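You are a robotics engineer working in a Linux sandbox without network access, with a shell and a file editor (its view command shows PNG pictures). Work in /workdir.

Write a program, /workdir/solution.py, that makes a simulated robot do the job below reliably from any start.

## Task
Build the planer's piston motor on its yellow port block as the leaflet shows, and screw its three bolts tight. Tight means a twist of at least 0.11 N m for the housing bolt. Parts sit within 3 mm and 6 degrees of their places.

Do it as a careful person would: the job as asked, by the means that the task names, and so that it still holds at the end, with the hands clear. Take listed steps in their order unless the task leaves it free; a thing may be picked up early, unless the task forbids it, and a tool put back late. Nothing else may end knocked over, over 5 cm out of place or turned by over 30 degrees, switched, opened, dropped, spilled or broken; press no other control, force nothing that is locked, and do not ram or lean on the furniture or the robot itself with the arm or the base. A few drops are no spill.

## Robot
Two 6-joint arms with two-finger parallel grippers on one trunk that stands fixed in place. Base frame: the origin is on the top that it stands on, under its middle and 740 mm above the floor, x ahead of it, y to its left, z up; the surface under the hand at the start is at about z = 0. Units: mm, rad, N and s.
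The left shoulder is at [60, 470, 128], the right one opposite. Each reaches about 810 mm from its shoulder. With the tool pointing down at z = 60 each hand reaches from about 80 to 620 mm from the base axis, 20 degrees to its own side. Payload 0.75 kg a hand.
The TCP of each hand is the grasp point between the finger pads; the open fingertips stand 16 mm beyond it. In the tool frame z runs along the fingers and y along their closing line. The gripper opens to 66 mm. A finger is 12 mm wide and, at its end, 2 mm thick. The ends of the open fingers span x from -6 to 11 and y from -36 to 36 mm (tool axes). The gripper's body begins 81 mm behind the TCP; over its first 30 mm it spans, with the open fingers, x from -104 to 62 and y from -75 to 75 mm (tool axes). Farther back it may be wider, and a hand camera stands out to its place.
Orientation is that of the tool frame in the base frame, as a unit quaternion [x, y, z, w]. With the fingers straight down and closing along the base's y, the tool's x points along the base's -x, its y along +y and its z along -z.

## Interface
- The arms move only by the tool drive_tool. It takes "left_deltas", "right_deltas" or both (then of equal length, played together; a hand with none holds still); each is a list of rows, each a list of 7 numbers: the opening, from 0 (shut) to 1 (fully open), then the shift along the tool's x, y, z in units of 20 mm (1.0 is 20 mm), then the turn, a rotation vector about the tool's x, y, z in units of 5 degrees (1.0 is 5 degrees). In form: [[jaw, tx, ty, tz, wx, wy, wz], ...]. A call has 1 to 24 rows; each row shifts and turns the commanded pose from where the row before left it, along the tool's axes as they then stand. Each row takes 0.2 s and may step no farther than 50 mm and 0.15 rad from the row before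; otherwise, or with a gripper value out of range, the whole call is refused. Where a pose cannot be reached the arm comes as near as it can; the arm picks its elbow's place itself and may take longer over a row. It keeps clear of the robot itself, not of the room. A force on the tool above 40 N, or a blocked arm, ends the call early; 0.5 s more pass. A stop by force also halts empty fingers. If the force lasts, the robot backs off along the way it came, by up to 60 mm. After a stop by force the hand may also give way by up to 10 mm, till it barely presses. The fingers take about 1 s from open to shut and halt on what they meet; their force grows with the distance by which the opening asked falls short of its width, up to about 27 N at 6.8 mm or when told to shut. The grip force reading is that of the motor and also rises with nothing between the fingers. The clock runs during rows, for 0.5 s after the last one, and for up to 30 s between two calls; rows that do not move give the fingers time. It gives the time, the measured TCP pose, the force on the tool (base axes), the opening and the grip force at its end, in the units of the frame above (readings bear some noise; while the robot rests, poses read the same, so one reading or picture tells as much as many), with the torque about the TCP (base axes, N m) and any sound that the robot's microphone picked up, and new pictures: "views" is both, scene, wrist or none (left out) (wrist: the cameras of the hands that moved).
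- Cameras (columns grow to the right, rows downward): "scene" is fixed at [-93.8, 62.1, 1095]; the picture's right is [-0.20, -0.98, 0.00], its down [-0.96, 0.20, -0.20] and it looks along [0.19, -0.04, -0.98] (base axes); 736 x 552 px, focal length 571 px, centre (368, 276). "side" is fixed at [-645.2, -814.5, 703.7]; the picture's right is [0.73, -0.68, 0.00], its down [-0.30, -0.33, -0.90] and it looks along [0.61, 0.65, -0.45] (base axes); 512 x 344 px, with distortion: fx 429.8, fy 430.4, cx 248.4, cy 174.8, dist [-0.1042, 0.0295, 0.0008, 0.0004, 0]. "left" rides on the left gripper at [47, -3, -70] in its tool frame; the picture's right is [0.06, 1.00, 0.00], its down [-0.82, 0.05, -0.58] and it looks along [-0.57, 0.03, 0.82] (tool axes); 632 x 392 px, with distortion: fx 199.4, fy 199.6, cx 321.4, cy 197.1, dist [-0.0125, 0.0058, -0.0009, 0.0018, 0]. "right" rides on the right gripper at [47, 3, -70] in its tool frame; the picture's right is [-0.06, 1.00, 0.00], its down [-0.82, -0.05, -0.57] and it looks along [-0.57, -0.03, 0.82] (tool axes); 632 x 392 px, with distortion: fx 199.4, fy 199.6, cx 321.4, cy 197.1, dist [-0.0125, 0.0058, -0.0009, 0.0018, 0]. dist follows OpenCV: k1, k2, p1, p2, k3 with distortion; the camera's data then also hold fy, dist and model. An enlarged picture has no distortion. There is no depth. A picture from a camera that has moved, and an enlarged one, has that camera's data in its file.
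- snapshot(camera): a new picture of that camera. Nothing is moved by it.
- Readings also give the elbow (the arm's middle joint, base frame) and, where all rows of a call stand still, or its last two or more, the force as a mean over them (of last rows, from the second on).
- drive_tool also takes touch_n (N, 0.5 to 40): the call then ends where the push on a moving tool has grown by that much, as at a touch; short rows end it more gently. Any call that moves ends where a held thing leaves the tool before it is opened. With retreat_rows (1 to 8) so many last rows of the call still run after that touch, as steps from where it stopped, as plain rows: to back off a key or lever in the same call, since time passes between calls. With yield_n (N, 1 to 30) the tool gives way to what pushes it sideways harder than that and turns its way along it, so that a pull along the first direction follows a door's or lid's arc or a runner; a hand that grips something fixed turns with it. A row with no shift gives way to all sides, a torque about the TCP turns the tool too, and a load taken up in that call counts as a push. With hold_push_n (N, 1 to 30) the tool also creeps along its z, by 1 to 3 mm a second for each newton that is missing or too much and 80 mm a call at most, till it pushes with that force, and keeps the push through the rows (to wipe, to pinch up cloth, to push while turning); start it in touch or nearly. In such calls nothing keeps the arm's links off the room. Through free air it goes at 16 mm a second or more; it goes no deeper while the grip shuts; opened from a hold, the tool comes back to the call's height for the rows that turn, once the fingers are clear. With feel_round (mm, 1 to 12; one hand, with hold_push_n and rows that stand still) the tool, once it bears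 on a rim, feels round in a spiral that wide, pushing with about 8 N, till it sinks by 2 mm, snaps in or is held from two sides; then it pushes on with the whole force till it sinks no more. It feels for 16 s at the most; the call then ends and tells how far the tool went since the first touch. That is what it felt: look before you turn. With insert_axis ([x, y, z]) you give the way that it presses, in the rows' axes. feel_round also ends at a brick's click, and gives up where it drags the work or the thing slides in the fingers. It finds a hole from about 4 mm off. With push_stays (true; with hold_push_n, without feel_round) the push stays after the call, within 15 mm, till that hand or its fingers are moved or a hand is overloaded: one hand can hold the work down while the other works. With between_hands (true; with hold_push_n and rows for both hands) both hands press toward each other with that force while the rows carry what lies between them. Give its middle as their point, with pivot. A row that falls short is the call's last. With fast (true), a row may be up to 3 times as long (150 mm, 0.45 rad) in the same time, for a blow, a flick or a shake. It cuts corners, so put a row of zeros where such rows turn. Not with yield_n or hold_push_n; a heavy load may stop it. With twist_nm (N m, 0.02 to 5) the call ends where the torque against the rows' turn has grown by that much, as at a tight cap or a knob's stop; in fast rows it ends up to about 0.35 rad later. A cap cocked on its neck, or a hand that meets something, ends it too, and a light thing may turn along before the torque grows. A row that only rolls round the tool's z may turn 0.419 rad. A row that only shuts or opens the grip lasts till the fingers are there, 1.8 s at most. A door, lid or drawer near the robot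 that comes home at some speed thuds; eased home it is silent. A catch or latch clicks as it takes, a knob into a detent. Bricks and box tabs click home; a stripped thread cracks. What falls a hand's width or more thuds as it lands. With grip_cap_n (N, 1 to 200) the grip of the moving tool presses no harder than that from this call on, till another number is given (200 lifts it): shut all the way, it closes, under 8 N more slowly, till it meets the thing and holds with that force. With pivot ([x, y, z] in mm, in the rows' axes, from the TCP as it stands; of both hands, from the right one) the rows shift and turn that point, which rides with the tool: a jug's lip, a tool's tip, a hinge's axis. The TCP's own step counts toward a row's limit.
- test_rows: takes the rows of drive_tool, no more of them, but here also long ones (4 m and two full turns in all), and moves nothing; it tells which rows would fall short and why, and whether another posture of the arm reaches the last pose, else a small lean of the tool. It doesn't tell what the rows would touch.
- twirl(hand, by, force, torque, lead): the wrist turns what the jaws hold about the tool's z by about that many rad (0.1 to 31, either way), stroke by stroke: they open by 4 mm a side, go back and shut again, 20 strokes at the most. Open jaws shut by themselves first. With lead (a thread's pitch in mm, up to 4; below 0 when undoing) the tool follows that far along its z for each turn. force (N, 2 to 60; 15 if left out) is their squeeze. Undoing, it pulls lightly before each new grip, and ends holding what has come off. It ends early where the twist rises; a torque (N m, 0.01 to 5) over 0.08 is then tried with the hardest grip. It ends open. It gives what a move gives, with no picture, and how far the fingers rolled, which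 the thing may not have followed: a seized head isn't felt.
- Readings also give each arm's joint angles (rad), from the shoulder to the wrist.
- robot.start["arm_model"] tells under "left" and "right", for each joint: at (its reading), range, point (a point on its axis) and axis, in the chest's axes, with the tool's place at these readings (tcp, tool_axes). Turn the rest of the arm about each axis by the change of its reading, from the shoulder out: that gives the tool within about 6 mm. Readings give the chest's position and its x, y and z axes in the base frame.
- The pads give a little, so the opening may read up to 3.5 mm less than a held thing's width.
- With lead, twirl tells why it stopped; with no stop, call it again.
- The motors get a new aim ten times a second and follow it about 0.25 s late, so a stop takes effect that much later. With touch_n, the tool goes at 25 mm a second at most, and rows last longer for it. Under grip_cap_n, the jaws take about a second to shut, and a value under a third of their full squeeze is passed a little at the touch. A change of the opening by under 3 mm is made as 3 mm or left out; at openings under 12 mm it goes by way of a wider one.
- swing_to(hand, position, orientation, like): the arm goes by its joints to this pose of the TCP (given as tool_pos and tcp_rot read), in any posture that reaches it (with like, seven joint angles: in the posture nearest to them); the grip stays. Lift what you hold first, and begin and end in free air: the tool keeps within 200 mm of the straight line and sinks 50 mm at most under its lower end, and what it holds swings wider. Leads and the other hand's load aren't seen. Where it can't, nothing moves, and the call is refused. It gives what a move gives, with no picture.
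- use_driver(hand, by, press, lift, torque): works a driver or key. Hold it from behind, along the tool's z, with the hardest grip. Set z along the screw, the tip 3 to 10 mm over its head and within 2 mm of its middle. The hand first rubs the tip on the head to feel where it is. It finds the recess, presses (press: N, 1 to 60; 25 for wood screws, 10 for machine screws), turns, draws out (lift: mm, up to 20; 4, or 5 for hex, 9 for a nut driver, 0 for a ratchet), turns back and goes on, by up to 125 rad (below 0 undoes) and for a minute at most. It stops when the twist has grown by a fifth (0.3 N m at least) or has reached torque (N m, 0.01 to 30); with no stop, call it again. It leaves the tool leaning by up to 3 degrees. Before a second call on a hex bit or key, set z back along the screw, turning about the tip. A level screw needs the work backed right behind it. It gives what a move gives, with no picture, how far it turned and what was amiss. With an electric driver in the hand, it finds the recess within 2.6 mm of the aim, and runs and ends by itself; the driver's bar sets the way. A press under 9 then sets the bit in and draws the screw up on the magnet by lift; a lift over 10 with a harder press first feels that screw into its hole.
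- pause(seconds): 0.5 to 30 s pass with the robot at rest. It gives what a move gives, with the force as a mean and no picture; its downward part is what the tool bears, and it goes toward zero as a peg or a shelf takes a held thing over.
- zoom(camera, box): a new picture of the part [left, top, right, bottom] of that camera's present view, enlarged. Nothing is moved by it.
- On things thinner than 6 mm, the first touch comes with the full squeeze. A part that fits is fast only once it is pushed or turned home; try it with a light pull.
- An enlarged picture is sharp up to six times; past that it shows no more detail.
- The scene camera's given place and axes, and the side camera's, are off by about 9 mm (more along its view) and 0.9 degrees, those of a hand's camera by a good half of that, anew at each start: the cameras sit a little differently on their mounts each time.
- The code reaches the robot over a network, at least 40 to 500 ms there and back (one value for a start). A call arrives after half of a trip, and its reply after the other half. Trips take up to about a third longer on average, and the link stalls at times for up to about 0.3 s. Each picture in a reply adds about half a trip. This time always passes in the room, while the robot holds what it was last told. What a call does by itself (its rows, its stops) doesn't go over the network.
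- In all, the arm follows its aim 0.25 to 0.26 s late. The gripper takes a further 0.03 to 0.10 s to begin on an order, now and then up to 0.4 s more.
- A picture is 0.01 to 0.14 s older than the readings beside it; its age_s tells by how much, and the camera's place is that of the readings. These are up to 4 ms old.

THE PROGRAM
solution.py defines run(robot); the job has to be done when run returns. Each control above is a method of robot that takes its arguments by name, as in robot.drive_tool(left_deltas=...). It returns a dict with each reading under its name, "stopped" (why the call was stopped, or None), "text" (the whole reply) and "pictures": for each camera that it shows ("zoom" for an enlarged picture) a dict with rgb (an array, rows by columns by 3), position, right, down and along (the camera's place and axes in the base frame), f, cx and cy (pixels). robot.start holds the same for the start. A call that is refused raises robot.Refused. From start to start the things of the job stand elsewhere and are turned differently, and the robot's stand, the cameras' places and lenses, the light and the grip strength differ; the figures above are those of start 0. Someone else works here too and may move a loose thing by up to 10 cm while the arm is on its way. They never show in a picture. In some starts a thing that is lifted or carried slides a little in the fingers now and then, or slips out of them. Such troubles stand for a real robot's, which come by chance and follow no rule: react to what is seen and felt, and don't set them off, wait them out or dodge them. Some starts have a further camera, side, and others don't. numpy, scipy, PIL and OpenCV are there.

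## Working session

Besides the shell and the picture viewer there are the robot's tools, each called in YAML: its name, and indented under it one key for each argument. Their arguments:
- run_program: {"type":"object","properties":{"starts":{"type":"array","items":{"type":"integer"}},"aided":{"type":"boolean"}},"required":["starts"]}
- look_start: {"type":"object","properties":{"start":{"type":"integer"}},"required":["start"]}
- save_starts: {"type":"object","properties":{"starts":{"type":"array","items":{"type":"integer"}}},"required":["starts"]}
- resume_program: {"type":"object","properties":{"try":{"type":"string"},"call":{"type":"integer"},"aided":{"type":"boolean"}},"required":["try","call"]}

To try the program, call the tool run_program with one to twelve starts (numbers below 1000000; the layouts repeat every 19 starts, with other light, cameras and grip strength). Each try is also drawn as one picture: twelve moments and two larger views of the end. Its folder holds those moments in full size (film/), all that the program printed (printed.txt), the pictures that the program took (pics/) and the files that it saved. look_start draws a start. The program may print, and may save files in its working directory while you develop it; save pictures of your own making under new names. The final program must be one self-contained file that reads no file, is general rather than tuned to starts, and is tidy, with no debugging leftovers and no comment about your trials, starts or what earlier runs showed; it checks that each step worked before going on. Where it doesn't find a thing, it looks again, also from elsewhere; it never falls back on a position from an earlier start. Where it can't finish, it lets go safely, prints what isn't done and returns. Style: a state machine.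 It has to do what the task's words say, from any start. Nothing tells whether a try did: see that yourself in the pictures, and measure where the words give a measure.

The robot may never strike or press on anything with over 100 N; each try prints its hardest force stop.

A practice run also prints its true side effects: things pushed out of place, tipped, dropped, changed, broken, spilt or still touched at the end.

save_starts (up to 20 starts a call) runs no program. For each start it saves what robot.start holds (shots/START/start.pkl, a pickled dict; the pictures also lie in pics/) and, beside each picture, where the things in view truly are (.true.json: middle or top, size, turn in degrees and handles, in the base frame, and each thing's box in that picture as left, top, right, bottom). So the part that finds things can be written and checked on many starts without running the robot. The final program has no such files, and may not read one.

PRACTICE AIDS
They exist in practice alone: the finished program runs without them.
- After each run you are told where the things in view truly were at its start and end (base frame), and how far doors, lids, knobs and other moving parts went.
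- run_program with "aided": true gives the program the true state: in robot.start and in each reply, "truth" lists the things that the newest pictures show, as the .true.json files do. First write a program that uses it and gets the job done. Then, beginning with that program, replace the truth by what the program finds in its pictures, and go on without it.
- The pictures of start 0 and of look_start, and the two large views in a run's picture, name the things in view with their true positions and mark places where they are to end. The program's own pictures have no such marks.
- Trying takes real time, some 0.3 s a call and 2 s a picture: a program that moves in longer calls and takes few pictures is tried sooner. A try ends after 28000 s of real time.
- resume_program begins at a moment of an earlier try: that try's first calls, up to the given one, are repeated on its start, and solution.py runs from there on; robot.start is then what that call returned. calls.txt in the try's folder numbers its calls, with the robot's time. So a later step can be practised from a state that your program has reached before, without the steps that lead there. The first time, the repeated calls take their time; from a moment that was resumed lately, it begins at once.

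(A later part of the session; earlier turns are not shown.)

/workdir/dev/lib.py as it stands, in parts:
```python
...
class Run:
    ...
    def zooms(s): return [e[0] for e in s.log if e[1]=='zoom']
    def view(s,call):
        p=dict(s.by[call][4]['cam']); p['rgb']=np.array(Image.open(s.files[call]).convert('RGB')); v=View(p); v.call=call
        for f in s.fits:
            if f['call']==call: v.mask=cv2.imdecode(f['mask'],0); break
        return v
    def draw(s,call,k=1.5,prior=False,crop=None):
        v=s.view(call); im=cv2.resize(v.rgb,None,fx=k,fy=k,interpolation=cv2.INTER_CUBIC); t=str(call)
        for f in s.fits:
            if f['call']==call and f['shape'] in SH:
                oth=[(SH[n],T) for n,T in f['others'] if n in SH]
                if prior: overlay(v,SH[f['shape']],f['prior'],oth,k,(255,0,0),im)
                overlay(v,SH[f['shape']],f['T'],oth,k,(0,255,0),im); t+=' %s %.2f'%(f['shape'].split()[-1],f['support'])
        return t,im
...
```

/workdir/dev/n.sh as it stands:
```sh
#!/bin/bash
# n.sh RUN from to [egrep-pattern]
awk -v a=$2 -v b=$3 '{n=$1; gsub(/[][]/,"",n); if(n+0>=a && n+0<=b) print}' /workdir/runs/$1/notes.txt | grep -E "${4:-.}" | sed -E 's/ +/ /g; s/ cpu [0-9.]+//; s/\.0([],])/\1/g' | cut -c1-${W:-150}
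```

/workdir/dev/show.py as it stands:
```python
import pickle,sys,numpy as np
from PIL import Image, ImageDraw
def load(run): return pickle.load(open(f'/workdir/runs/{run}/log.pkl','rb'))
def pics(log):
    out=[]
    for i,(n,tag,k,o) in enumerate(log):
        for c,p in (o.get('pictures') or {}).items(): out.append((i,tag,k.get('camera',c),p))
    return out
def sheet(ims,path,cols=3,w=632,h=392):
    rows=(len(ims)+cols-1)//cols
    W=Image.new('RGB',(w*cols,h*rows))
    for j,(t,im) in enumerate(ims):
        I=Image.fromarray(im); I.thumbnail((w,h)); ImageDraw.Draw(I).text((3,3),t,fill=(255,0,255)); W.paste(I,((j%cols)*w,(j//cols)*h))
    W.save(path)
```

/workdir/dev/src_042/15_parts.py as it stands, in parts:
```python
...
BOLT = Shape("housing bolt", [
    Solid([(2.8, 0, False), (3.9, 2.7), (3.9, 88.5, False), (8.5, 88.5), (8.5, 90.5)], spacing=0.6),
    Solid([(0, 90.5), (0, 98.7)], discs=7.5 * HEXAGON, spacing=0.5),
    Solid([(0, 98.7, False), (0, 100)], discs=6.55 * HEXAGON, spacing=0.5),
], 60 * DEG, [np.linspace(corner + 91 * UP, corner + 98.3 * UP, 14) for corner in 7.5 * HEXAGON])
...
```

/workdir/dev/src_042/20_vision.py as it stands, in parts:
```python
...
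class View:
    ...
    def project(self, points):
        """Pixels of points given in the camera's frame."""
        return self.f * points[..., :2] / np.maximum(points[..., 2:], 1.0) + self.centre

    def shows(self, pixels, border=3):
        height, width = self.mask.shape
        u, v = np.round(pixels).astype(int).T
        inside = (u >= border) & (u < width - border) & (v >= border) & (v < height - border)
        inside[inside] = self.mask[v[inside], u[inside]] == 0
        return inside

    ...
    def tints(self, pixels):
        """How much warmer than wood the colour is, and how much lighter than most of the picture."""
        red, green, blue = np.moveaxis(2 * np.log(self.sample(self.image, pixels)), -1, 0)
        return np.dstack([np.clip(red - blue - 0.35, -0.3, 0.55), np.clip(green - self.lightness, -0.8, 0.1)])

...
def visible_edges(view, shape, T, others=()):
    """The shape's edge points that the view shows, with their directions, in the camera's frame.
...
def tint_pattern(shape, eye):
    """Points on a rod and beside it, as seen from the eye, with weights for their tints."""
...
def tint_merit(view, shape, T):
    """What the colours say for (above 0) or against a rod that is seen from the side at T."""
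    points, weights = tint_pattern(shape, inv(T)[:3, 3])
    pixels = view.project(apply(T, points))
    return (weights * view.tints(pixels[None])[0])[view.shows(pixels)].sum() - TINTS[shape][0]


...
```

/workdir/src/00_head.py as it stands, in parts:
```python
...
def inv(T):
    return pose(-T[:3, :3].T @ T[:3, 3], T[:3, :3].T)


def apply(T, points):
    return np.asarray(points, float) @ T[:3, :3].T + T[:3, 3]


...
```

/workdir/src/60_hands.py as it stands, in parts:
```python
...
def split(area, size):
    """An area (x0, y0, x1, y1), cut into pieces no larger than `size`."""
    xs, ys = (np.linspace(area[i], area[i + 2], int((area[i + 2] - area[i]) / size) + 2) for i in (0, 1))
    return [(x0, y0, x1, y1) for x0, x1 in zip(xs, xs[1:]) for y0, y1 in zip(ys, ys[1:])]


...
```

View /workdir/pics/c1.png

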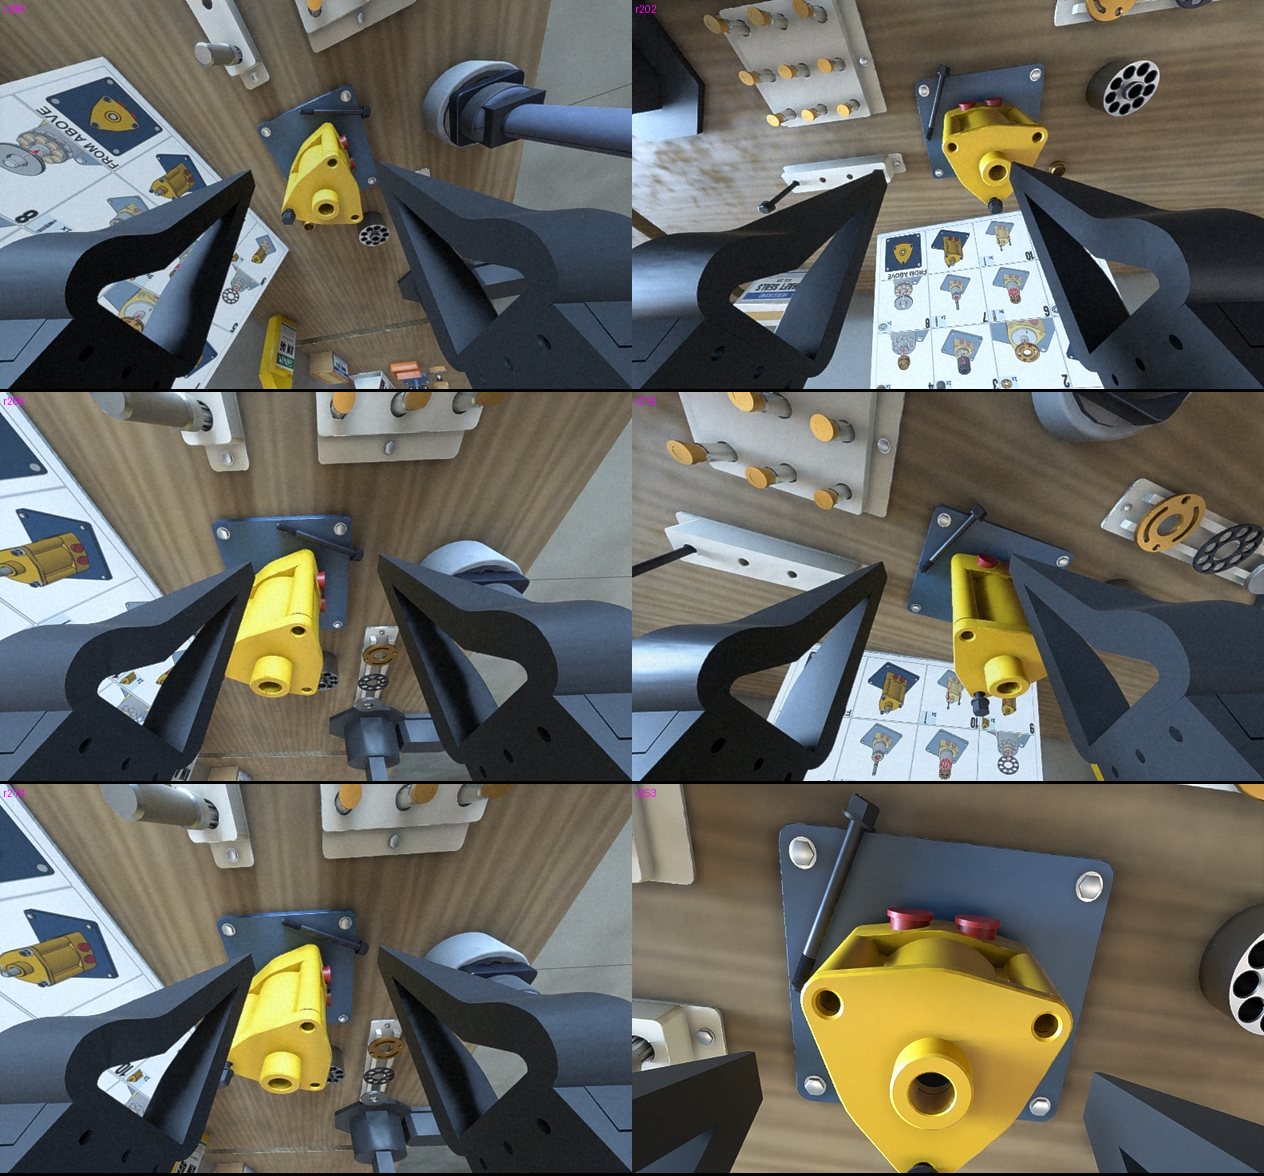

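```bash
cd /workdir; W=190 dev/n.sh 044_start0 203 219 'bolt'; W=190 dev/n.sh 044_start0 253 275 'bolt'; for s in 2 4 5 7; do echo == $s; W=170 dev/n.sh 044_start$s 0 99999 'DROPPED|COMB.*\[\[|CONFIRM|HOLD|TROUBLE' | awk '/DROPPED/{n=0} {n++; if(n<14) print}' | tail -28; done
```

```text
[203] fit housing bolt f 396 sup 0.52 mer 0.51 d [-5.18 -3.84 -0.27] [-0.83 8.18 3.98] chi 1.8
[203] fit housing bolt f 396 sup 0.56 mer 0.55 d [-2.43 -1.85 -2.45] [ 1.18 -0.07 -16.39] chi 1.5
[203] fit housing bolt f 396 sup 0.31 mer 0.30 d [-0.44 2.24 -1.37] [ 3.2 -0.03 -6.41] chi 0.6
[203] fit housing bolt f 396 sup 0.34 mer 0.34 d [-0.02 -1.59 -0.85] [ 1.57 -0.22 -13.63] chi 1.0
[203] fit housing bolt f 396 sup 0.64 mer 0.63 d [-3.57 -2.35 -4.39] [-1.77 5.19 -9.92] chi 1.7
[203] fit housing bolt f 396 sup 0.59 mer 0.54 d [ 0.46 -0.43 11.14] [ 0.02 -3.22 42.86] chi 3.7
[203] fit housing bolt f 396 sup 0.11 mer 0.11 d [ 2.8 0.99 -1.84] [ 1.14 -3.13 8.26] chi 0.8
[203] fit housing bolt f 396 sup 0.38 mer 0.34 d [-0.21 -0.79 11.84] [ 0.89 0.55 -2.16] chi 3.4
[203] fit housing bolt f 396 sup 0.17 mer 0.16 d [-0.06 8.15 -1.03] [ 5.2 0.09 -16.81] chi 1.5
[203] fit housing bolt f 396 sup 0.07 mer 0.06 d [-0.14 -5.23 0.76] [ -2.79 -0.07 -20.84] chi 1.2
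[203] fit housing bolt f 396 sup 0.19 mer 0.16 d [-0.03 15.02 1.29] [10.76 0.33 18.87] chi 2.6
[203] fit housing bolt f 396 sup 0.12 mer 0.08 d [ -0.36 -15.92 0.68] [-7.08 -0.15 23.38] chi 3.1
[203] fit housing bolt f 396 sup 0.54 mer 0.43 d [ -4.33 0.58 -17.04] [ -2.55 7.37 -15.55] chi 5.1
[203] fit housing bolt f 396 sup 0.54 mer 0.47 d [ 4.27 3.25 13.62] [ 0.77 -3.74 25.69] chi 4.1
[203] fit housing bolt f 396 sup 0.45 mer 0.38 d [11.83 0.91 -9.54] [ -6.68 -13.35 42.49] chi 4.3
[203] fit housing bolt f 396 sup 0.38 mer 0.32 d [ 2.7 5.73 12.8 ] [ 7.17 -2.25 18.6 ] chi 3.8
[203] fit housing bolt f 396 sup 0.11 mer 0.11 d [-0.02 2.89 -2.42] [ 1.18 -0.19 -17.76] chi 1.1
[203] fit housing bolt f 396 sup 0.11 mer 0.10 d [ 0.01 0.32 -0.08] [ 5.17 -0.19 -14.67] chi 1.5
[203] fit housing bolt f 396 sup 0.07 mer 0.07 d [ 0.56 -2.62 -0.74] [-3.76 -0.81 -3.38] chi 0.6
[203] fit housing bolt f 396 sup 0.10 mer 0.10 d [ 0.02 -0.05 -1.95] [ 0.07 0.17 -13.36] chi 0.7
[206] fit bolt stand f 196 sup 0.79 mer 0.79 d [0.05 0.1 0.5 ] [-0.01 -0. -0.02] chi 0.7
[207] fit housing bolt f 690 sup 0.39 mer 0.39 d [ 1.75 -1.61 1.4 ] [-1.57 -1.66 1.36] chi 0.5
[210] fit bolt stand f 196 sup 0.55 mer 0.54 d [-0.79 0.74 0.54] [0.01 0.15 0.03] chi 1.6
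[211] fit housing bolt f 671 sup 0.48 mer 0.47 d [-4.19 -1.01 -0.65] [-0.92 -0.41 2.16] chi 1.9
[211] CONFIRM housing bolt False [0.11 0.11] [172.49 -61.51 14.1 ] 93 -> [172.49 -61.51 14.1 ] 93
[214] fit bolt stand f 196 sup 0.81 mer 0.81 d [ 0.04 -0.01 0.34] [ 0.01 -0.02 -0.03] chi 0.6
[215] fit housing bolt f 690 sup 0.31 mer 0.31 d [-2.27 -3.15 1.13] [ -2.86 2.64 -13.9 ] chi 0.9
[218] fit bolt stand f 196 sup 0.59 mer 0.58 d [-0.71 0.74 0.7 ] [-0. 0.11 0.05] chi 1.6
[219] fit housing bolt f 672 sup 0.48 mer 0.48 d [ 0.73 -0.29 -0.2 ] [ -0.08 -0.73 -13.24] chi 0.5
[219] CONFIRM housing bolt False [-0.07 0.12] [178.7 -64. 15.3] 92 -> [178.7 -64. 15.3] 92
[253] fit housing bolt f 511 sup 0.70 mer 0.70 d [-0.18 -4.25 0.85] [ -1.27 0.13 -13.45] chi 1.0
[253] fit housing bolt f 511 sup 0.54 mer 0.51 d [-6.54 -2.75 -3.17] [ 1.2 0.74 -15.9 ] chi 2.8
[253] fit housing bolt f 511 sup 0.46 mer 0.46 d [ 0.74 -0.22 -0.77] [ 1.96 -0.8 -32.07] chi 1.3
[253] fit housing bolt f 511 sup 0.40 mer 0.38 d [-0.83 -5.33 -1.83] [-1.1 -1.09 39.79] chi 2.0
[253] fit housing bolt f 511 sup 0.60 mer 0.60 d [-1.04 -2.55 -2.64] [-0.89 1.54 8.12] chi 1.0
[253] fit housing bolt f 511 sup 0.55 mer 0.50 d [ 1.49 -0.31 10.52] [ 2.74 -4.67 -15.82] chi 3.5
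[253] fit housing bolt f 511 sup 0.06 mer 0.06 d [ 1.77 5.01 -1.19] [ 4.13 -2.17 8.25] chi 0.9
[253] fit housing bolt f 511 sup 0.52 mer 0.47 d [ 2.99 -0.44 12.3 ] [ 2.05 -2.33 -14.57] chi 3.6
[253] fit housing bolt f 511 sup 0.60 mer 0.59 d [1.39 2.08 0.93] [-0.76 -1.38 13.59] chi 1.0
[253] fit housing bolt f 511 sup 0.51 mer 0.50 d [0.51 3.16 3.44] [ 0.81 0.43 -25.49] chi 1.5
[253] fit housing bolt f 511 sup 0.43 mer 0.36 d [14.36 3.36 -9.95] [ 2.97 -15.25 -15.32] chi 3.9
[253] fit housing bolt f 511 sup 0.47 mer 0.41 d [ 3.09 3.01 13.58] [ 1.16 -2.44 -3.26] chi 3.9
[253] fit housing bolt f 511 sup 0.16 mer 0.16 d [-0.09 1.67 -0.5 ] [ 0.38 0.4 -15.1 ] chi 0.7
[253] fit housing bolt f 511 sup 0.15 mer 0.14 d [-0.14 -6.26 -0.5 ] [-0.41 -0.04 2.91] chi 1.6
[253] fit housing bolt f 511 sup 0.16 mer 0.15 d [-0.29 0.47 -0.63] [ 0.62 0.69 29.94] chi 1.2
[253] fit housing bolt f 511 sup 0.15 mer 0.15 d [-0.12 -4.96 -0.18] [-0.4 -0.03 2. ] chi 1.3
[253] fit housing bolt f 511 sup 0.39 mer 0.34 d [ 8.4 -5.58 -9.4 ] [ -5.64 -12.18 3.48] chi 3.6
[253] fit housing bolt f 511 sup 0.29 mer 0.28 d [ 1.58 3.65 -2.81] [ 4.46 -5.91 7.07] chi 1.8
[253] fit housing bolt f 511 sup 0.38 mer 0.32 d [ 7.18 -5.56 -11.08] [ -6.38 -11.65 11.17] chi 3.9
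[253] fit housing bolt f 511 sup 0.36 mer 0.36 d [ 0.12 2.78 -0.55] [ 3.97 -0.32 -12.24] chi 0.7
[259] fit bolt stand f 196 sup 0.74 mer 0.74 d [ 0.07 -0.18 0.45] [-0. -0.06 -0.03] chi 0.9
[260] fit housing bolt f 690 sup 0.25 mer 0.23 d [1.3 6.06 2.11] [ 3.4 -4.6 42.03] chi 2.2
[263] fit bolt stand f 196 sup 0.55 mer 0.54 d [-0.77 0.73 0.38] [0.07 0.17 0.03] chi 1.6
[264] fit housing bolt f 684 sup 0.28 mer 0.28 d [1.04 4.94 0.04] [ 4.97 -2.4 -21.54] chi 1.2
[264] CONFIRM housing bolt False [-0.09 -0.08] [159.35 -55.09 17.15] 93 -> [159.35 -55.09 17.15] 93
[272] fit housing bolt f 518 sup 0.54 mer 0.53 d [-0.81 -1.01 0.51] [-7.89 -0.17 0.38] chi 1.9
[272] fit housing bolt f 518 sup 0.42 mer 0.41 d [-0.67 11.93 0.91] [ 7.31 1.37 -3.38] chi 1.8
[272] fit housing bolt f 518 sup 0.27 mer 0.26 d [-0.38 4.53 0.25] [ -2.44 8.53 -18.06] chi 2.0
[272] fit housing bolt f 518 sup 0.26 mer 0.26 d [ 1.14 -1.08 1.74] [ -1.04 -1.25 -23.22] chi 1.0
[272] fit housing bolt f 518 sup 0.55 mer 0.52 d [ -0.3 -16.11 0.04] [ -8.23 0.58 -28.61] chi 2.8
[272] fit housing bolt f 518 sup 0.85 mer 0.82 d [ 0.1 -3.27 -1.41] [ 7.28 -0.8 -3.64] chi 2.7
[272] fit housing bolt f 518 sup 0.87 mer 0.87 d [-1.17 -0.26 -0.13] [ 0.08 0.67 -11.3 ] chi 0.5
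[272] fit housing bolt f 518 sup 0.66 mer 0.66 d [ 0.14 -0.37 -0.2 ] [-0.03 0. 1.68] chi 0.1
[272] fit housing bolt f 518 sup 0.72 mer 0.71 d [ 0.13 -10.96 -0.02] [-7.91 -0.89 0.8 ] chi 1.5
[272] fit housing bolt f 518 sup 0.87 mer 0.86 d [-0.18 3.47 -3.22] [8.07 0.45 8.27] chi 1.6
== 2
[54] HOLD motor housing 83/31/0.0 cost 0 crowd 0 head 315 lean 9 [276.33 266.73 101.19] tests 1
[98] HOLD housing bolt 93/13/0.0 cost 0 crowd 0 head 30 lean 12 [ 243.67 -215.19 115.15] tests 1
[113] DROPPED housing bolt row 4 of 22 [ 241.99 -182.01 242.92]
[113] TROUBLE fit housing bolt 3 Trouble('rehearsed drop')
[123] CONFIRM housing bolt False [0.17 0.14] [ 244.5 -180.88 53.9 ] 1 -> [ 244.5 -180.88 53.9 ] 1
[131] CONFIRM housing bolt True [0.66 0.55] [ 245.46 -213.97 53.9 ] 1 -> [ 245.9 -214.23 53.7 ] 0
[132] HOLD housing bolt 93/13/0.0 cost 0 crowd 0 head 33 lean 12 [ 243.66 -215.59 114.96] tests 1
[184] HOLD housing bolt 93/13/0.0 cost 0 crowd 0 head 30 lean 12 [ 243.48 -261.49 115.12] tests 1
[201] DROPPED housing bolt row 3 of 26 [ 237.66 -240.98 243.37]
[201] TROUBLE fit housing bolt 2 Trouble('rehearsed drop')
[211] CONFIRM housing bolt False [0.14 0.04] [ 240.66 -239.7 53.93] 1 -> [ 240.66 -239.7 53.93] 1
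[219] CONFIRM housing bolt False [0.14 0.06] [ 244.96 -259.73 53.93] 1 -> [ 244.96 -259.73 53.93] 1
[239] COMB [ 293. -240. 450. -80.] 0 [[376, -227, 4], [376, -227, 4], [372, -179, 51]]
[247] CONFIRM housing bolt False [0.08 0.22] [ 375.82 -226.66 4.03] 89 -> [ 375.82 -226.66 6.24] 87
[255] CONFIRM housing bolt False [0.09 0.24] [ 375.78 -226.65 4.3 ] 89 -> [ 375.78 -226.65 6.24] 87
[268] CONFIRM housing bolt True [0.57 0.2 0.4 ] [ 371.61 -178.6 50.86] 12 -> [ 390.94 -175.55 54.24] 29
[269] HOLD housing bolt 93/13/0.0 cost 24 crowd 8 head 172 lean 22 [ 416.83 -179.26 109.52] tests 1
[272] TROUBLE fetch housing bolt 2 Trouble('the housing bolt is not where it should be')
[287] CONFIRM housing bolt False [ 0.63 -0.34 -0.08] [ 390.87 -175.56 54.41] 29 -> [ 394.12 -172.7 54.87] 37
[295] CONFIRM housing bolt False [0.14 0.06] [ 244.96 -259.73 53.93] 1 -> [ 244.96 -259.73 53.93] 1
[299] COMB [ 291. -276. 491. -76.] 0 [[376, -226, 5], [376, -226, 4]]
== 4
[54] HOLD motor housing 83/31/0.0 cost 0 crowd 0 head 315 lean 9 [256.41 312.27 101.19] tests 1
[100] HOLD housing bolt 93/13/0.0 cost 1 crowd 0 head 28 lean 12 [ 254.31 -220.05 115. ] tests 1
[118] DROPPED housing bolt row 4 of 22 [ 255.13 -183.34 243.3 ]
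[118] TROUBLE fit housing bolt 3 Trouble('rehearsed drop')
[128] CONFIRM housing bolt False [0.05 0.24] [ 258.24 -181.46 53.45] 1 -> [ 258.24 -181.46 53.45] 1
[136] CONFIRM housing bolt False [0.12 0.06] [ 256.19 -218.7 53.45] 1 -> [ 256.19 -218.7 53.45] 1
[140] COMB [ 158. -281. 358. -81.] 0 [[293, -181, 7], [290, -192, 7], [293, -181, 7]]
[153] CONFIRM housing bolt True [0.41 0.28 0.35] [ 292.6 -181.06 6.84] 86 -> [ 292.24 -181.62 4.92] 88
[154] HOLD housing bolt 93/13/0.0 cost 0 crowd 0 head 30 lean 12 [ 254.07 -265.98 114.95] tests 1
[168] DROPPED housing bolt row lift [ 256.45 -272.15 156.06]
[168] TROUBLE fit housing bolt 3 Trouble('rehearsed drop')
[178] CONFIRM housing bolt False [0.15 0.04] [ 259.76 -268.7 53.41] 3 -> [ 259.76 -268.7 53.41] 3
[182] COMB [ 160. -369. 360. -169.] 0 [[211, -290, 6], [212, -289, 6]]
[195] CONFIRM housing bolt False [0.33 0.32 0.3 ] [ 211.19 -289.93 5.96] 83 -> [ 211.65 -289.39 5.72] 87
[208] CONFIRM housing bolt False [0.31 0.46 0.29] [ 211.91 -288.55 5.64] 88 -> [ 213.12 -289.75 3.33] 86
[213] COMB [ 160. -369. 360. -169.] -1.3 [[212, -290, 4], [212, -289, 6], [212, -290, 5]]
[218] COMB [ 137. -400. 293. -240.] 0 [[212, -289, 5], [213, -287, 5]]
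[243] COMB [ 137. -400. 293. -240.] 1.3 [[212, -288, 7], [211, -289, 8], [212, -287, 7]]
[268] COMB [ 293. -240. 450. -80.] 1.3 [[376, -219, 50]]
[276] CONFIRM housing bolt False [0.29 0.12] [ 375.77 -219.02 50.4 ] 4 -> [ 375.77 -219.02 50.4 ] 4
[304] COMB [-20. 80. 137. 240.] 0 [[61, 177, 20], [72, 247, 65]]
[312] CONFIRM housing bolt False [ 0.23 -0.02] [ 60.89 177.06 19.91] 109 -> [ 60.89 177.06 19.91] 109
== 5
[100] HOLD housing bolt 93/13/0.0 cost 1 crowd 0 head 29 lean 12 [ 242.73 -211.37 115.22] tests 1
[116] DROPPED housing bolt row lift [ 247.37 -214.26 155.65]
[116] TROUBLE fit housing bolt 3 Trouble('rehearsed drop')
[126] CONFIRM housing bolt False [0.1 0.1] [ 250.48 -212.4 53.79] 1 -> [ 250.48 -212.4 53.79] 1
[134] CONFIRM housing bolt False [0.1 0.16] [ 244.56 -210.22 53.79] 1 -> [ 244.56 -210.22 53.79] 1
[138] COMB [ 150. -312. 350. -112.] 0 [[197, -200, 19], [181, -190, 6], [209, -201, 6]]
[151] CONFIRM housing bolt False [0.38 0.29 0.01] [ 196.96 -199.52 19.38] 110 -> [ 197.61 -199.06 19.84] 102
[164] CONFIRM housing bolt False [ 0.59 -0.01 -0.03] [ 181.05 -190.38 6.27] 87 -> [ 182.77 -189.13 6.51] 92
[172] CONFIRM housing bolt True [0.4 0.4] [ 208.72 -200.7 5.88] 86 -> [ 208.3 -204.35 10.39] 104
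[173] HOLD housing bolt 93/13/0.0 cost 1 crowd 0 head 28 lean 12 [ 242.07 -258.26 115.08] tests 1
[189] DROPPED housing bolt row 1 of 27 [ 237.02 -260.97 215.66]
[189] TROUBLE fit housing bolt 3 Trouble('rehearsed drop')
[199] CONFIRM housing bolt True [0.6 0.57] [ 239.11 -259.95 53.59] 1 -> [ 242.41 -259.73 53.6 ] 4
[200] HOLD housing bolt 93/13/0.0 cost 1 crowd 0 head 74 lean 12 [ 240.84 -265.19 114.74] tests 1
[260] HOLD housing bolt 93/13/0.0 cost 0 crowd 0 head 35 lean 12 [ 241.29 -304.56 115.21] tests 1
[275] DROPPED housing bolt row 3 of 25 [ 238.98 -282.98 242.03]
[275] TROUBLE fit housing bolt 2 Trouble('rehearsed drop')
[285] CONFIRM housing bolt False [0.12 0.04] [ 240.91 -281.74 53.66] 1 -> [ 240.91 -281.74 53.66] 1
[293] CONFIRM housing bolt False [0.1 0.09] [ 242.99 -303.27 53.66] 1 -> [ 242.99 -303.27 53.66] 1
[302] COMB [ 141. -382. 341. -182.] -1.3 [[347, -236, 53], [342, -235, 55]]
[310] CONFIRM housing bolt False [0.28 0.28] [ 347.03 -235.59 52.96] 11 -> [ 347.03 -235.59 52.96] 11
[318] CONFIRM housing bolt False [0.26 0.26] [ 341.86 -235.37 54.51] 6 -> [ 341.86 -235.37 54.51] 6
[334] COMB [ 293. -240. 450. -80.] 0 [[340, -185, 55]]
[342] CONFIRM housing bolt False [0.19 0.08] [ 340.12 -184.77 55.3 ] 4 -> [ 340.12 -184.77 55.3 ] 4
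[346] COMB [ -20. -400. 137. -240.] 0 [[123, -350, 6], [124, -350, 6]]
[354] CONFIRM housing bolt False [0.24 0.26] [ 122.83 -349.96 6.07] 88 -> [ 122.83 -349.96 6.24] 87
[362] CONFIRM housing bolt False [0.23 0.27] [ 124.13 -349.8 6.02] 86 -> [ 124.13 -349.8 6.24] 87
[366] COMB [ -20. -240. 137. -80.] 0 [[36, -222, 24]]
== 7
[54] HOLD motor housing 83/31/0.0 cost 0 crowd 0 head 330 lean 9 [311.57 318.11 101.19] tests 1
[97] HOLD housing bolt 93/13/0.0 cost 1 crowd 0 head 30 lean 12 [ 259.03 -213.26 115.25] tests 1
[113] DROPPED housing bolt row 16 of 23 [267.42 -12.92 266.33]
[113] TROUBLE fit housing bolt 3 Trouble('rehearsed drop')
[127] CONFIRM housing bolt False [0.14 0.12] [267.62 -1.16 92.03] 0 -> [267.62 -1.16 92.03] 0
[135] CONFIRM housing bolt False [0.1 0.1] [267.73 -1.19 173.63] 0 -> [267.73 -1.19 173.63] 0
[143] CONFIRM housing bolt False [0.09 0. ] [267.64 -10.9 53.87] 1 -> [267.64 -10.9 53.87] 1
[151] CONFIRM housing bolt False [0.11 0.1 ] [ 260.51 -211.57 53.87] 1 -> [ 260.51 -211.57 53.87] 1
[155] COMB [ 168. -111. 368. 89.] 0 [[331, -24, 5], [321, -30, 19]]
[163] CONFIRM housing bolt True [0.45 0.52] [330.88 -23.95 5.08] 89 -> [333.38 -22.42 5.85] 96
[164] HOLD housing bolt 93/13/0.0 cost 0 crowd 0 head 30 lean 12 [ 258.95 -259.63 115.1 ] tests 1
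[179] DROPPED housing bolt row 5 of 27 [ 243.22 -197.19 242.52]
[179] TROUBLE fit housing bolt 3 Trouble('rehearsed drop')
[189] CONFIRM housing bolt False [0.22 0.07] [ 245.22 -195.79 53.61] 1 -> [ 245.22 -195.79 53.61] 1
[197] CONFIRM housing bolt False [0.11 0.09] [ 260.79 -258.2 53.61] 1 -> [ 260.79 -258.2 53.61] 1
[250] COMB [ 137. -400. 293. -240.] 1.3 [[240, -251, 41]]
[258] CONFIRM housing bolt False [-0.33 -0.42] [ 240.12 -251.1 40.54] 93 -> [ 240.12 -251.1 40.54] 93
[263] COMB [ 293. -240. 450. -80.] 1.3 [[373, -180, 53]]
[271] CONFIRM housing bolt False [0.14 0.12] [ 372.78 -180.47 52.81] 9 -> [ 372.78 -180.47 52.81] 9
[308] COMB [-20. 80. 137. 240.] 0 [[70, 194, 49], [69, 198, 65]]
[316] CONFIRM housing bolt False [0.24 0.12] [ 70.47 194.21 48.83] 14 -> [ 70.47 194.21 48.83] 14
[324] CONFIRM housing bolt False [0.24 0.14] [ 69.43 197.54 65.48] 12 -> [ 69.43 197.54 65.48] 12
[380] TROUBLE find housing bolt 3 Lost('the housing bolt is nowhere to be seen')
```

```bash
cd /workdir/dev; cat > d2.py <<'E'
from lib import *
# d2.py k cols RUN:call ...   (r before the call = raw)
k=float(sys.argv[1]); cols=int(sys.argv[2]); R={}; ims=[]
for a in sys.argv[3:]:
    n,c=a.split(':'); n=n if '_' in n else '%s_start%s'%tuple(n.split('/')); r=R.setdefault(n,None) or Run(n); R[n]=r
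    t,im=r.draw(int(c),k) if not c.startswith('r') else (c,cv2.resize(r.view(int(c[1:])).rgb,None,fx=k,fy=k,interpolation=cv2.INTER_CUBIC))
    ims.append((n+' '+t[:60],im))
sheet(ims,'/workdir/pics/c1.png',cols,int(632*k),int(392*k))
E
python3 d2.py 1 2 044/2:r243 044/2:r247 044/4:r186 044/4:r190 044/5:r350 044/5:r354 044/7:r200 044/7:r205; W=190 ./n.sh 044_start7 197 215 'COMB'; python3 -c "
from lib import *
for s in (2,4,5,7): print(s,[z for z in Run('044_start%d'%s).zooms() if 180<z<360])"
```

```text
[201] COMB [ 145. -296. 345. -96.] 0 []
[205] COMB [ 145. -296. 345. -96.] -1.3 []
[209] COMB [ 137. -240. 293. -80.] 0 []
[213] COMB [ 137. -400. 293. -240.] 0 []
2 [188, 190, 193, 197, 206, 207, 210, 211, 214, 215, 218, 219, 222, 223, 226, 227, 230, 231, 234, 235, 238, 239, 242, 243, 246, 247, 250, 251, 254, 255, 258, 259, 262, 263, 267, 268, 272, 277, 278, 281, 282, 286, 287, 290, 291, 294, 295, 298, 299, 302, 303, 306, 307, 310, 311, 314, 315, 318, 319, 322, 323, 326, 327, 330, 331, 334, 335, 338, 339, 342, 343, 346, 347, 350, 351, 357, 358]
4 [181, 182, 185, 186, 189, 190, 194, 195, 198, 199, 202, 203, 207, 208, 212, 213, 217, 218, 221, 222, 225, 226, 229, 230, 233, 234, 237, 238, 242, 243, 247, 248, 251, 252, 255, 256, 259, 260, 263, 264, 267, 268, 271, 272, 275, 276, 280, 281, 284, 285, 291, 292, 295, 296, 299, 300, 303, 304, 307, 308, 311, 312, 315, 316, 319, 320, 324, 325, 328, 329, 332, 333, 336, 337, 340, 341, 345, 346, 349, 350, 353, 354, 357, 358]
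5 [182, 185, 194, 195, 198, 199, 204, 206, 209, 212, 216, 225, 237, 242, 264, 266, 269, 271, 280, 281, 284, 285, 288, 289, 292, 293, 296, 297, 301, 302, 305, 306, 309, 310, 313, 314, 317, 318, 321, 322, 325, 326, 329, 330, 333, 334, 337, 338, 341, 342, 345, 346, 349, 350, 353, 354, 357, 358]
7 [184, 185, 188, 189, 192, 193, 196, 197, 200, 201, 204, 205, 208, 209, 212, 213, 216, 217, 220, 221, 224, 225, 228, 229, 232, 233, 237, 238, 241, 242, 245, 246, 249, 250, 253, 254, 257, 258, 262, 263, 266, 267, 270, 271, 276, 277, 282, 283, 288, 289, 295, 296, 299, 300, 307, 308, 311, 312, 315, 316, 319, 320, 323, 324, 331, 332, 335, 336, 339, 340, 346, 347, 350, 351, 354, 355, 359]
```

View /workdir/pics/c1.png

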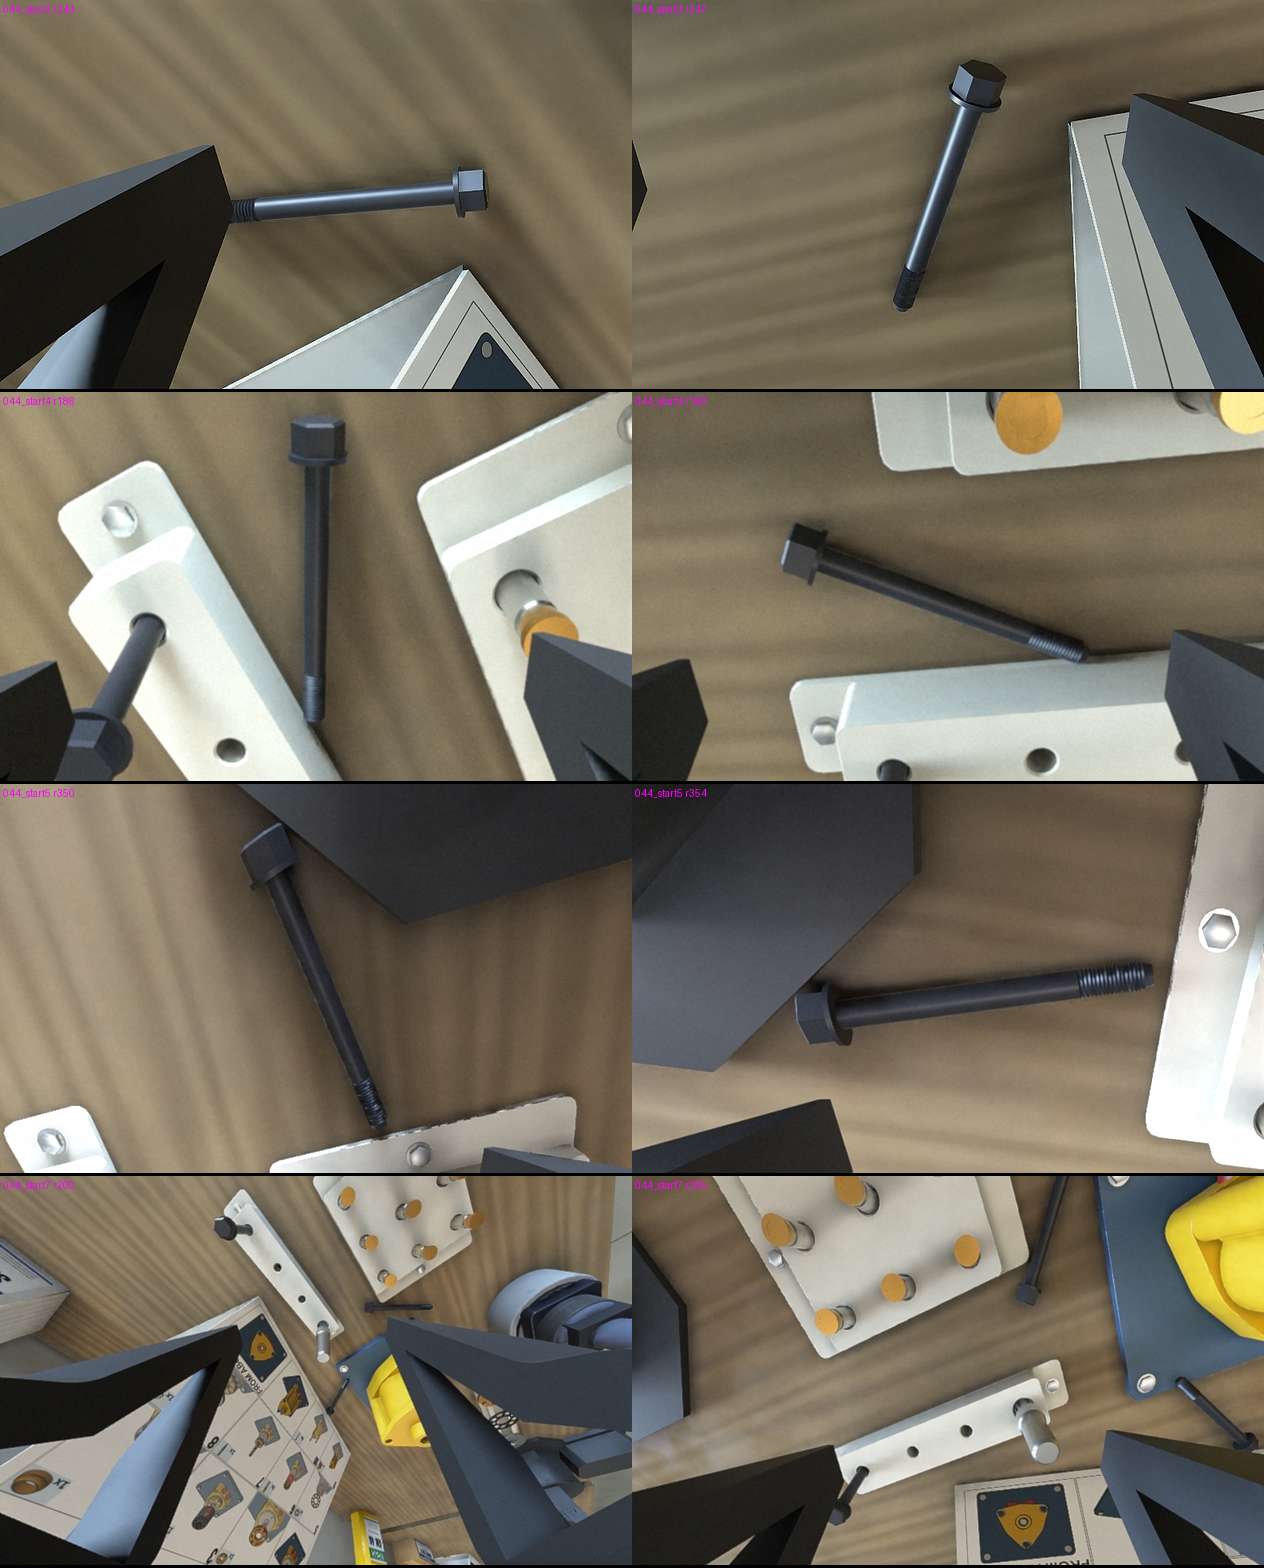

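```bash
cd /workdir/dev; python3 d2.py 1 2 044/2:243 044/2:247 044/4:186 044/4:190 044/5:350 044/5:354; python3 - <<'E'
from lib import *
for n,cs in ((0,(207,211,215,219)),(2,(243,247,251,255)),(4,(144,148,153,186,190,195,199,203,208)),(5,(350,354,358,362)),(7,(159,163))):
    r=Run('044_start%d'%n)
    for c in cs:
        for f in r.fits:
            if f['call']==c and f['shape']=='housing bolt':
                v=r.view(c); pts,w=tint_pattern(BOLT,inv(f['T'])[:3,3]); px=v.project(apply(f['T'],pts)); t=v.tints(px[None])[0]
                on=w[:,1]<0; sh=v.shows(px)
                print(n,c,'sup %.2f tint %.2f'%(f['support'],tint_merit(v,BOLT,f['T'])),'on',t[on&sh].mean(0),'off',t[~on&sh].mean(0),'shown %.2f'%sh.mean(), 'count',len(visible_edges(v,BOLT,f['T'])[0]))
E
```

```text
0 207 sup 0.39 tint -0.28 on [-0.29 -0.28] off [-0.28 -0.23] shown 0.97 count 536
0 211 sup 0.48 tint -0.35 on [-0.29 -0.19] off [-0.29 -0.16] shown 0.96 count 546
0 215 sup 0.31 tint -0.37 on [-0.29 -0.25] off [-0.29 -0.15] shown 0.97 count 466
0 219 sup 0.48 tint -0.36 on [-0.24 -0.25] off [-0.29 -0.11] shown 0.98 count 468
2 243 sup 0.46 tint -0.36 on [-0.3 -0.2] off [-0.06 -0.18] shown 1.00 count 606
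2 247 sup 0.49 tint -0.24 on [-0.3  -0.33] off [-0.08 -0.19] shown 1.00 count 641
2 251 sup 0.49 tint -0.38 on [-0.3 -0.2] off [-0.06 -0.19] shown 1.00 count 609
2 255 sup 0.49 tint -0.23 on [-0.29 -0.34] off [-0.08 -0.19] shown 1.00 count 641
4 144 sup 0.49 tint -0.04 on [-0.29 -0.73] off [-0.05 -0.32] shown 0.98 count 574
4 148 sup 0.46 tint -0.15 on [-0.3  -0.64] off [-0.12 -0.02] shown 0.44 count 401
4 153 sup 0.47 tint -0.08 on [-0.3  -0.71] off [-0.05 -0.32] shown 0.99 count 552
4 186 sup 0.42 tint -0.08 on [-0.3  -0.69] off [-0.07 -0.31] shown 1.00 count 632
4 190 sup 0.40 tint -0.04 on [-0.3  -0.63] off [-0.08 -0.2 ] shown 1.00 count 552
4 195 sup 0.36 tint -0.05 on [-0.3  -0.58] off [-0.06 -0.24] shown 0.99 count 596
4 199 sup 0.40 tint -0.08 on [-0.3  -0.69] off [-0.07 -0.31] shown 1.00 count 631
4 203 sup 0.51 tint -0.04 on [-0.3  -0.63] off [-0.08 -0.21] shown 1.00 count 594
4 208 sup 0.40 tint -0.06 on [-0.3 -0.6] off [-0.06 -0.25] shown 0.99 count 586
5 350 sup 0.46 tint -0.21 on [-0.3 -0.6] off [-0.06 -0.29] shown 1.00 count 575
5 354 sup 0.47 tint -0.19 on [-0.3  -0.42] off [-0.06 -0.07] shown 1.00 count 561
5 358 sup 0.45 tint -0.22 on [-0.3  -0.61] off [-0.07 -0.3 ] shown 1.00 count 579
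5 362 sup 0.46 tint -0.18 on [-0.3  -0.42] off [-0.06 -0.06] shown 1.00 count 561
7 159 sup 0.60 tint -0.13 on [-0.3  -0.43] off [-0.06 -0.13] shown 1.00 count 543
7 163 sup 0.56 tint -0.00 on [-0.3  -0.54] off [-0.05 -0.1 ] shown 1.00 count 539
```

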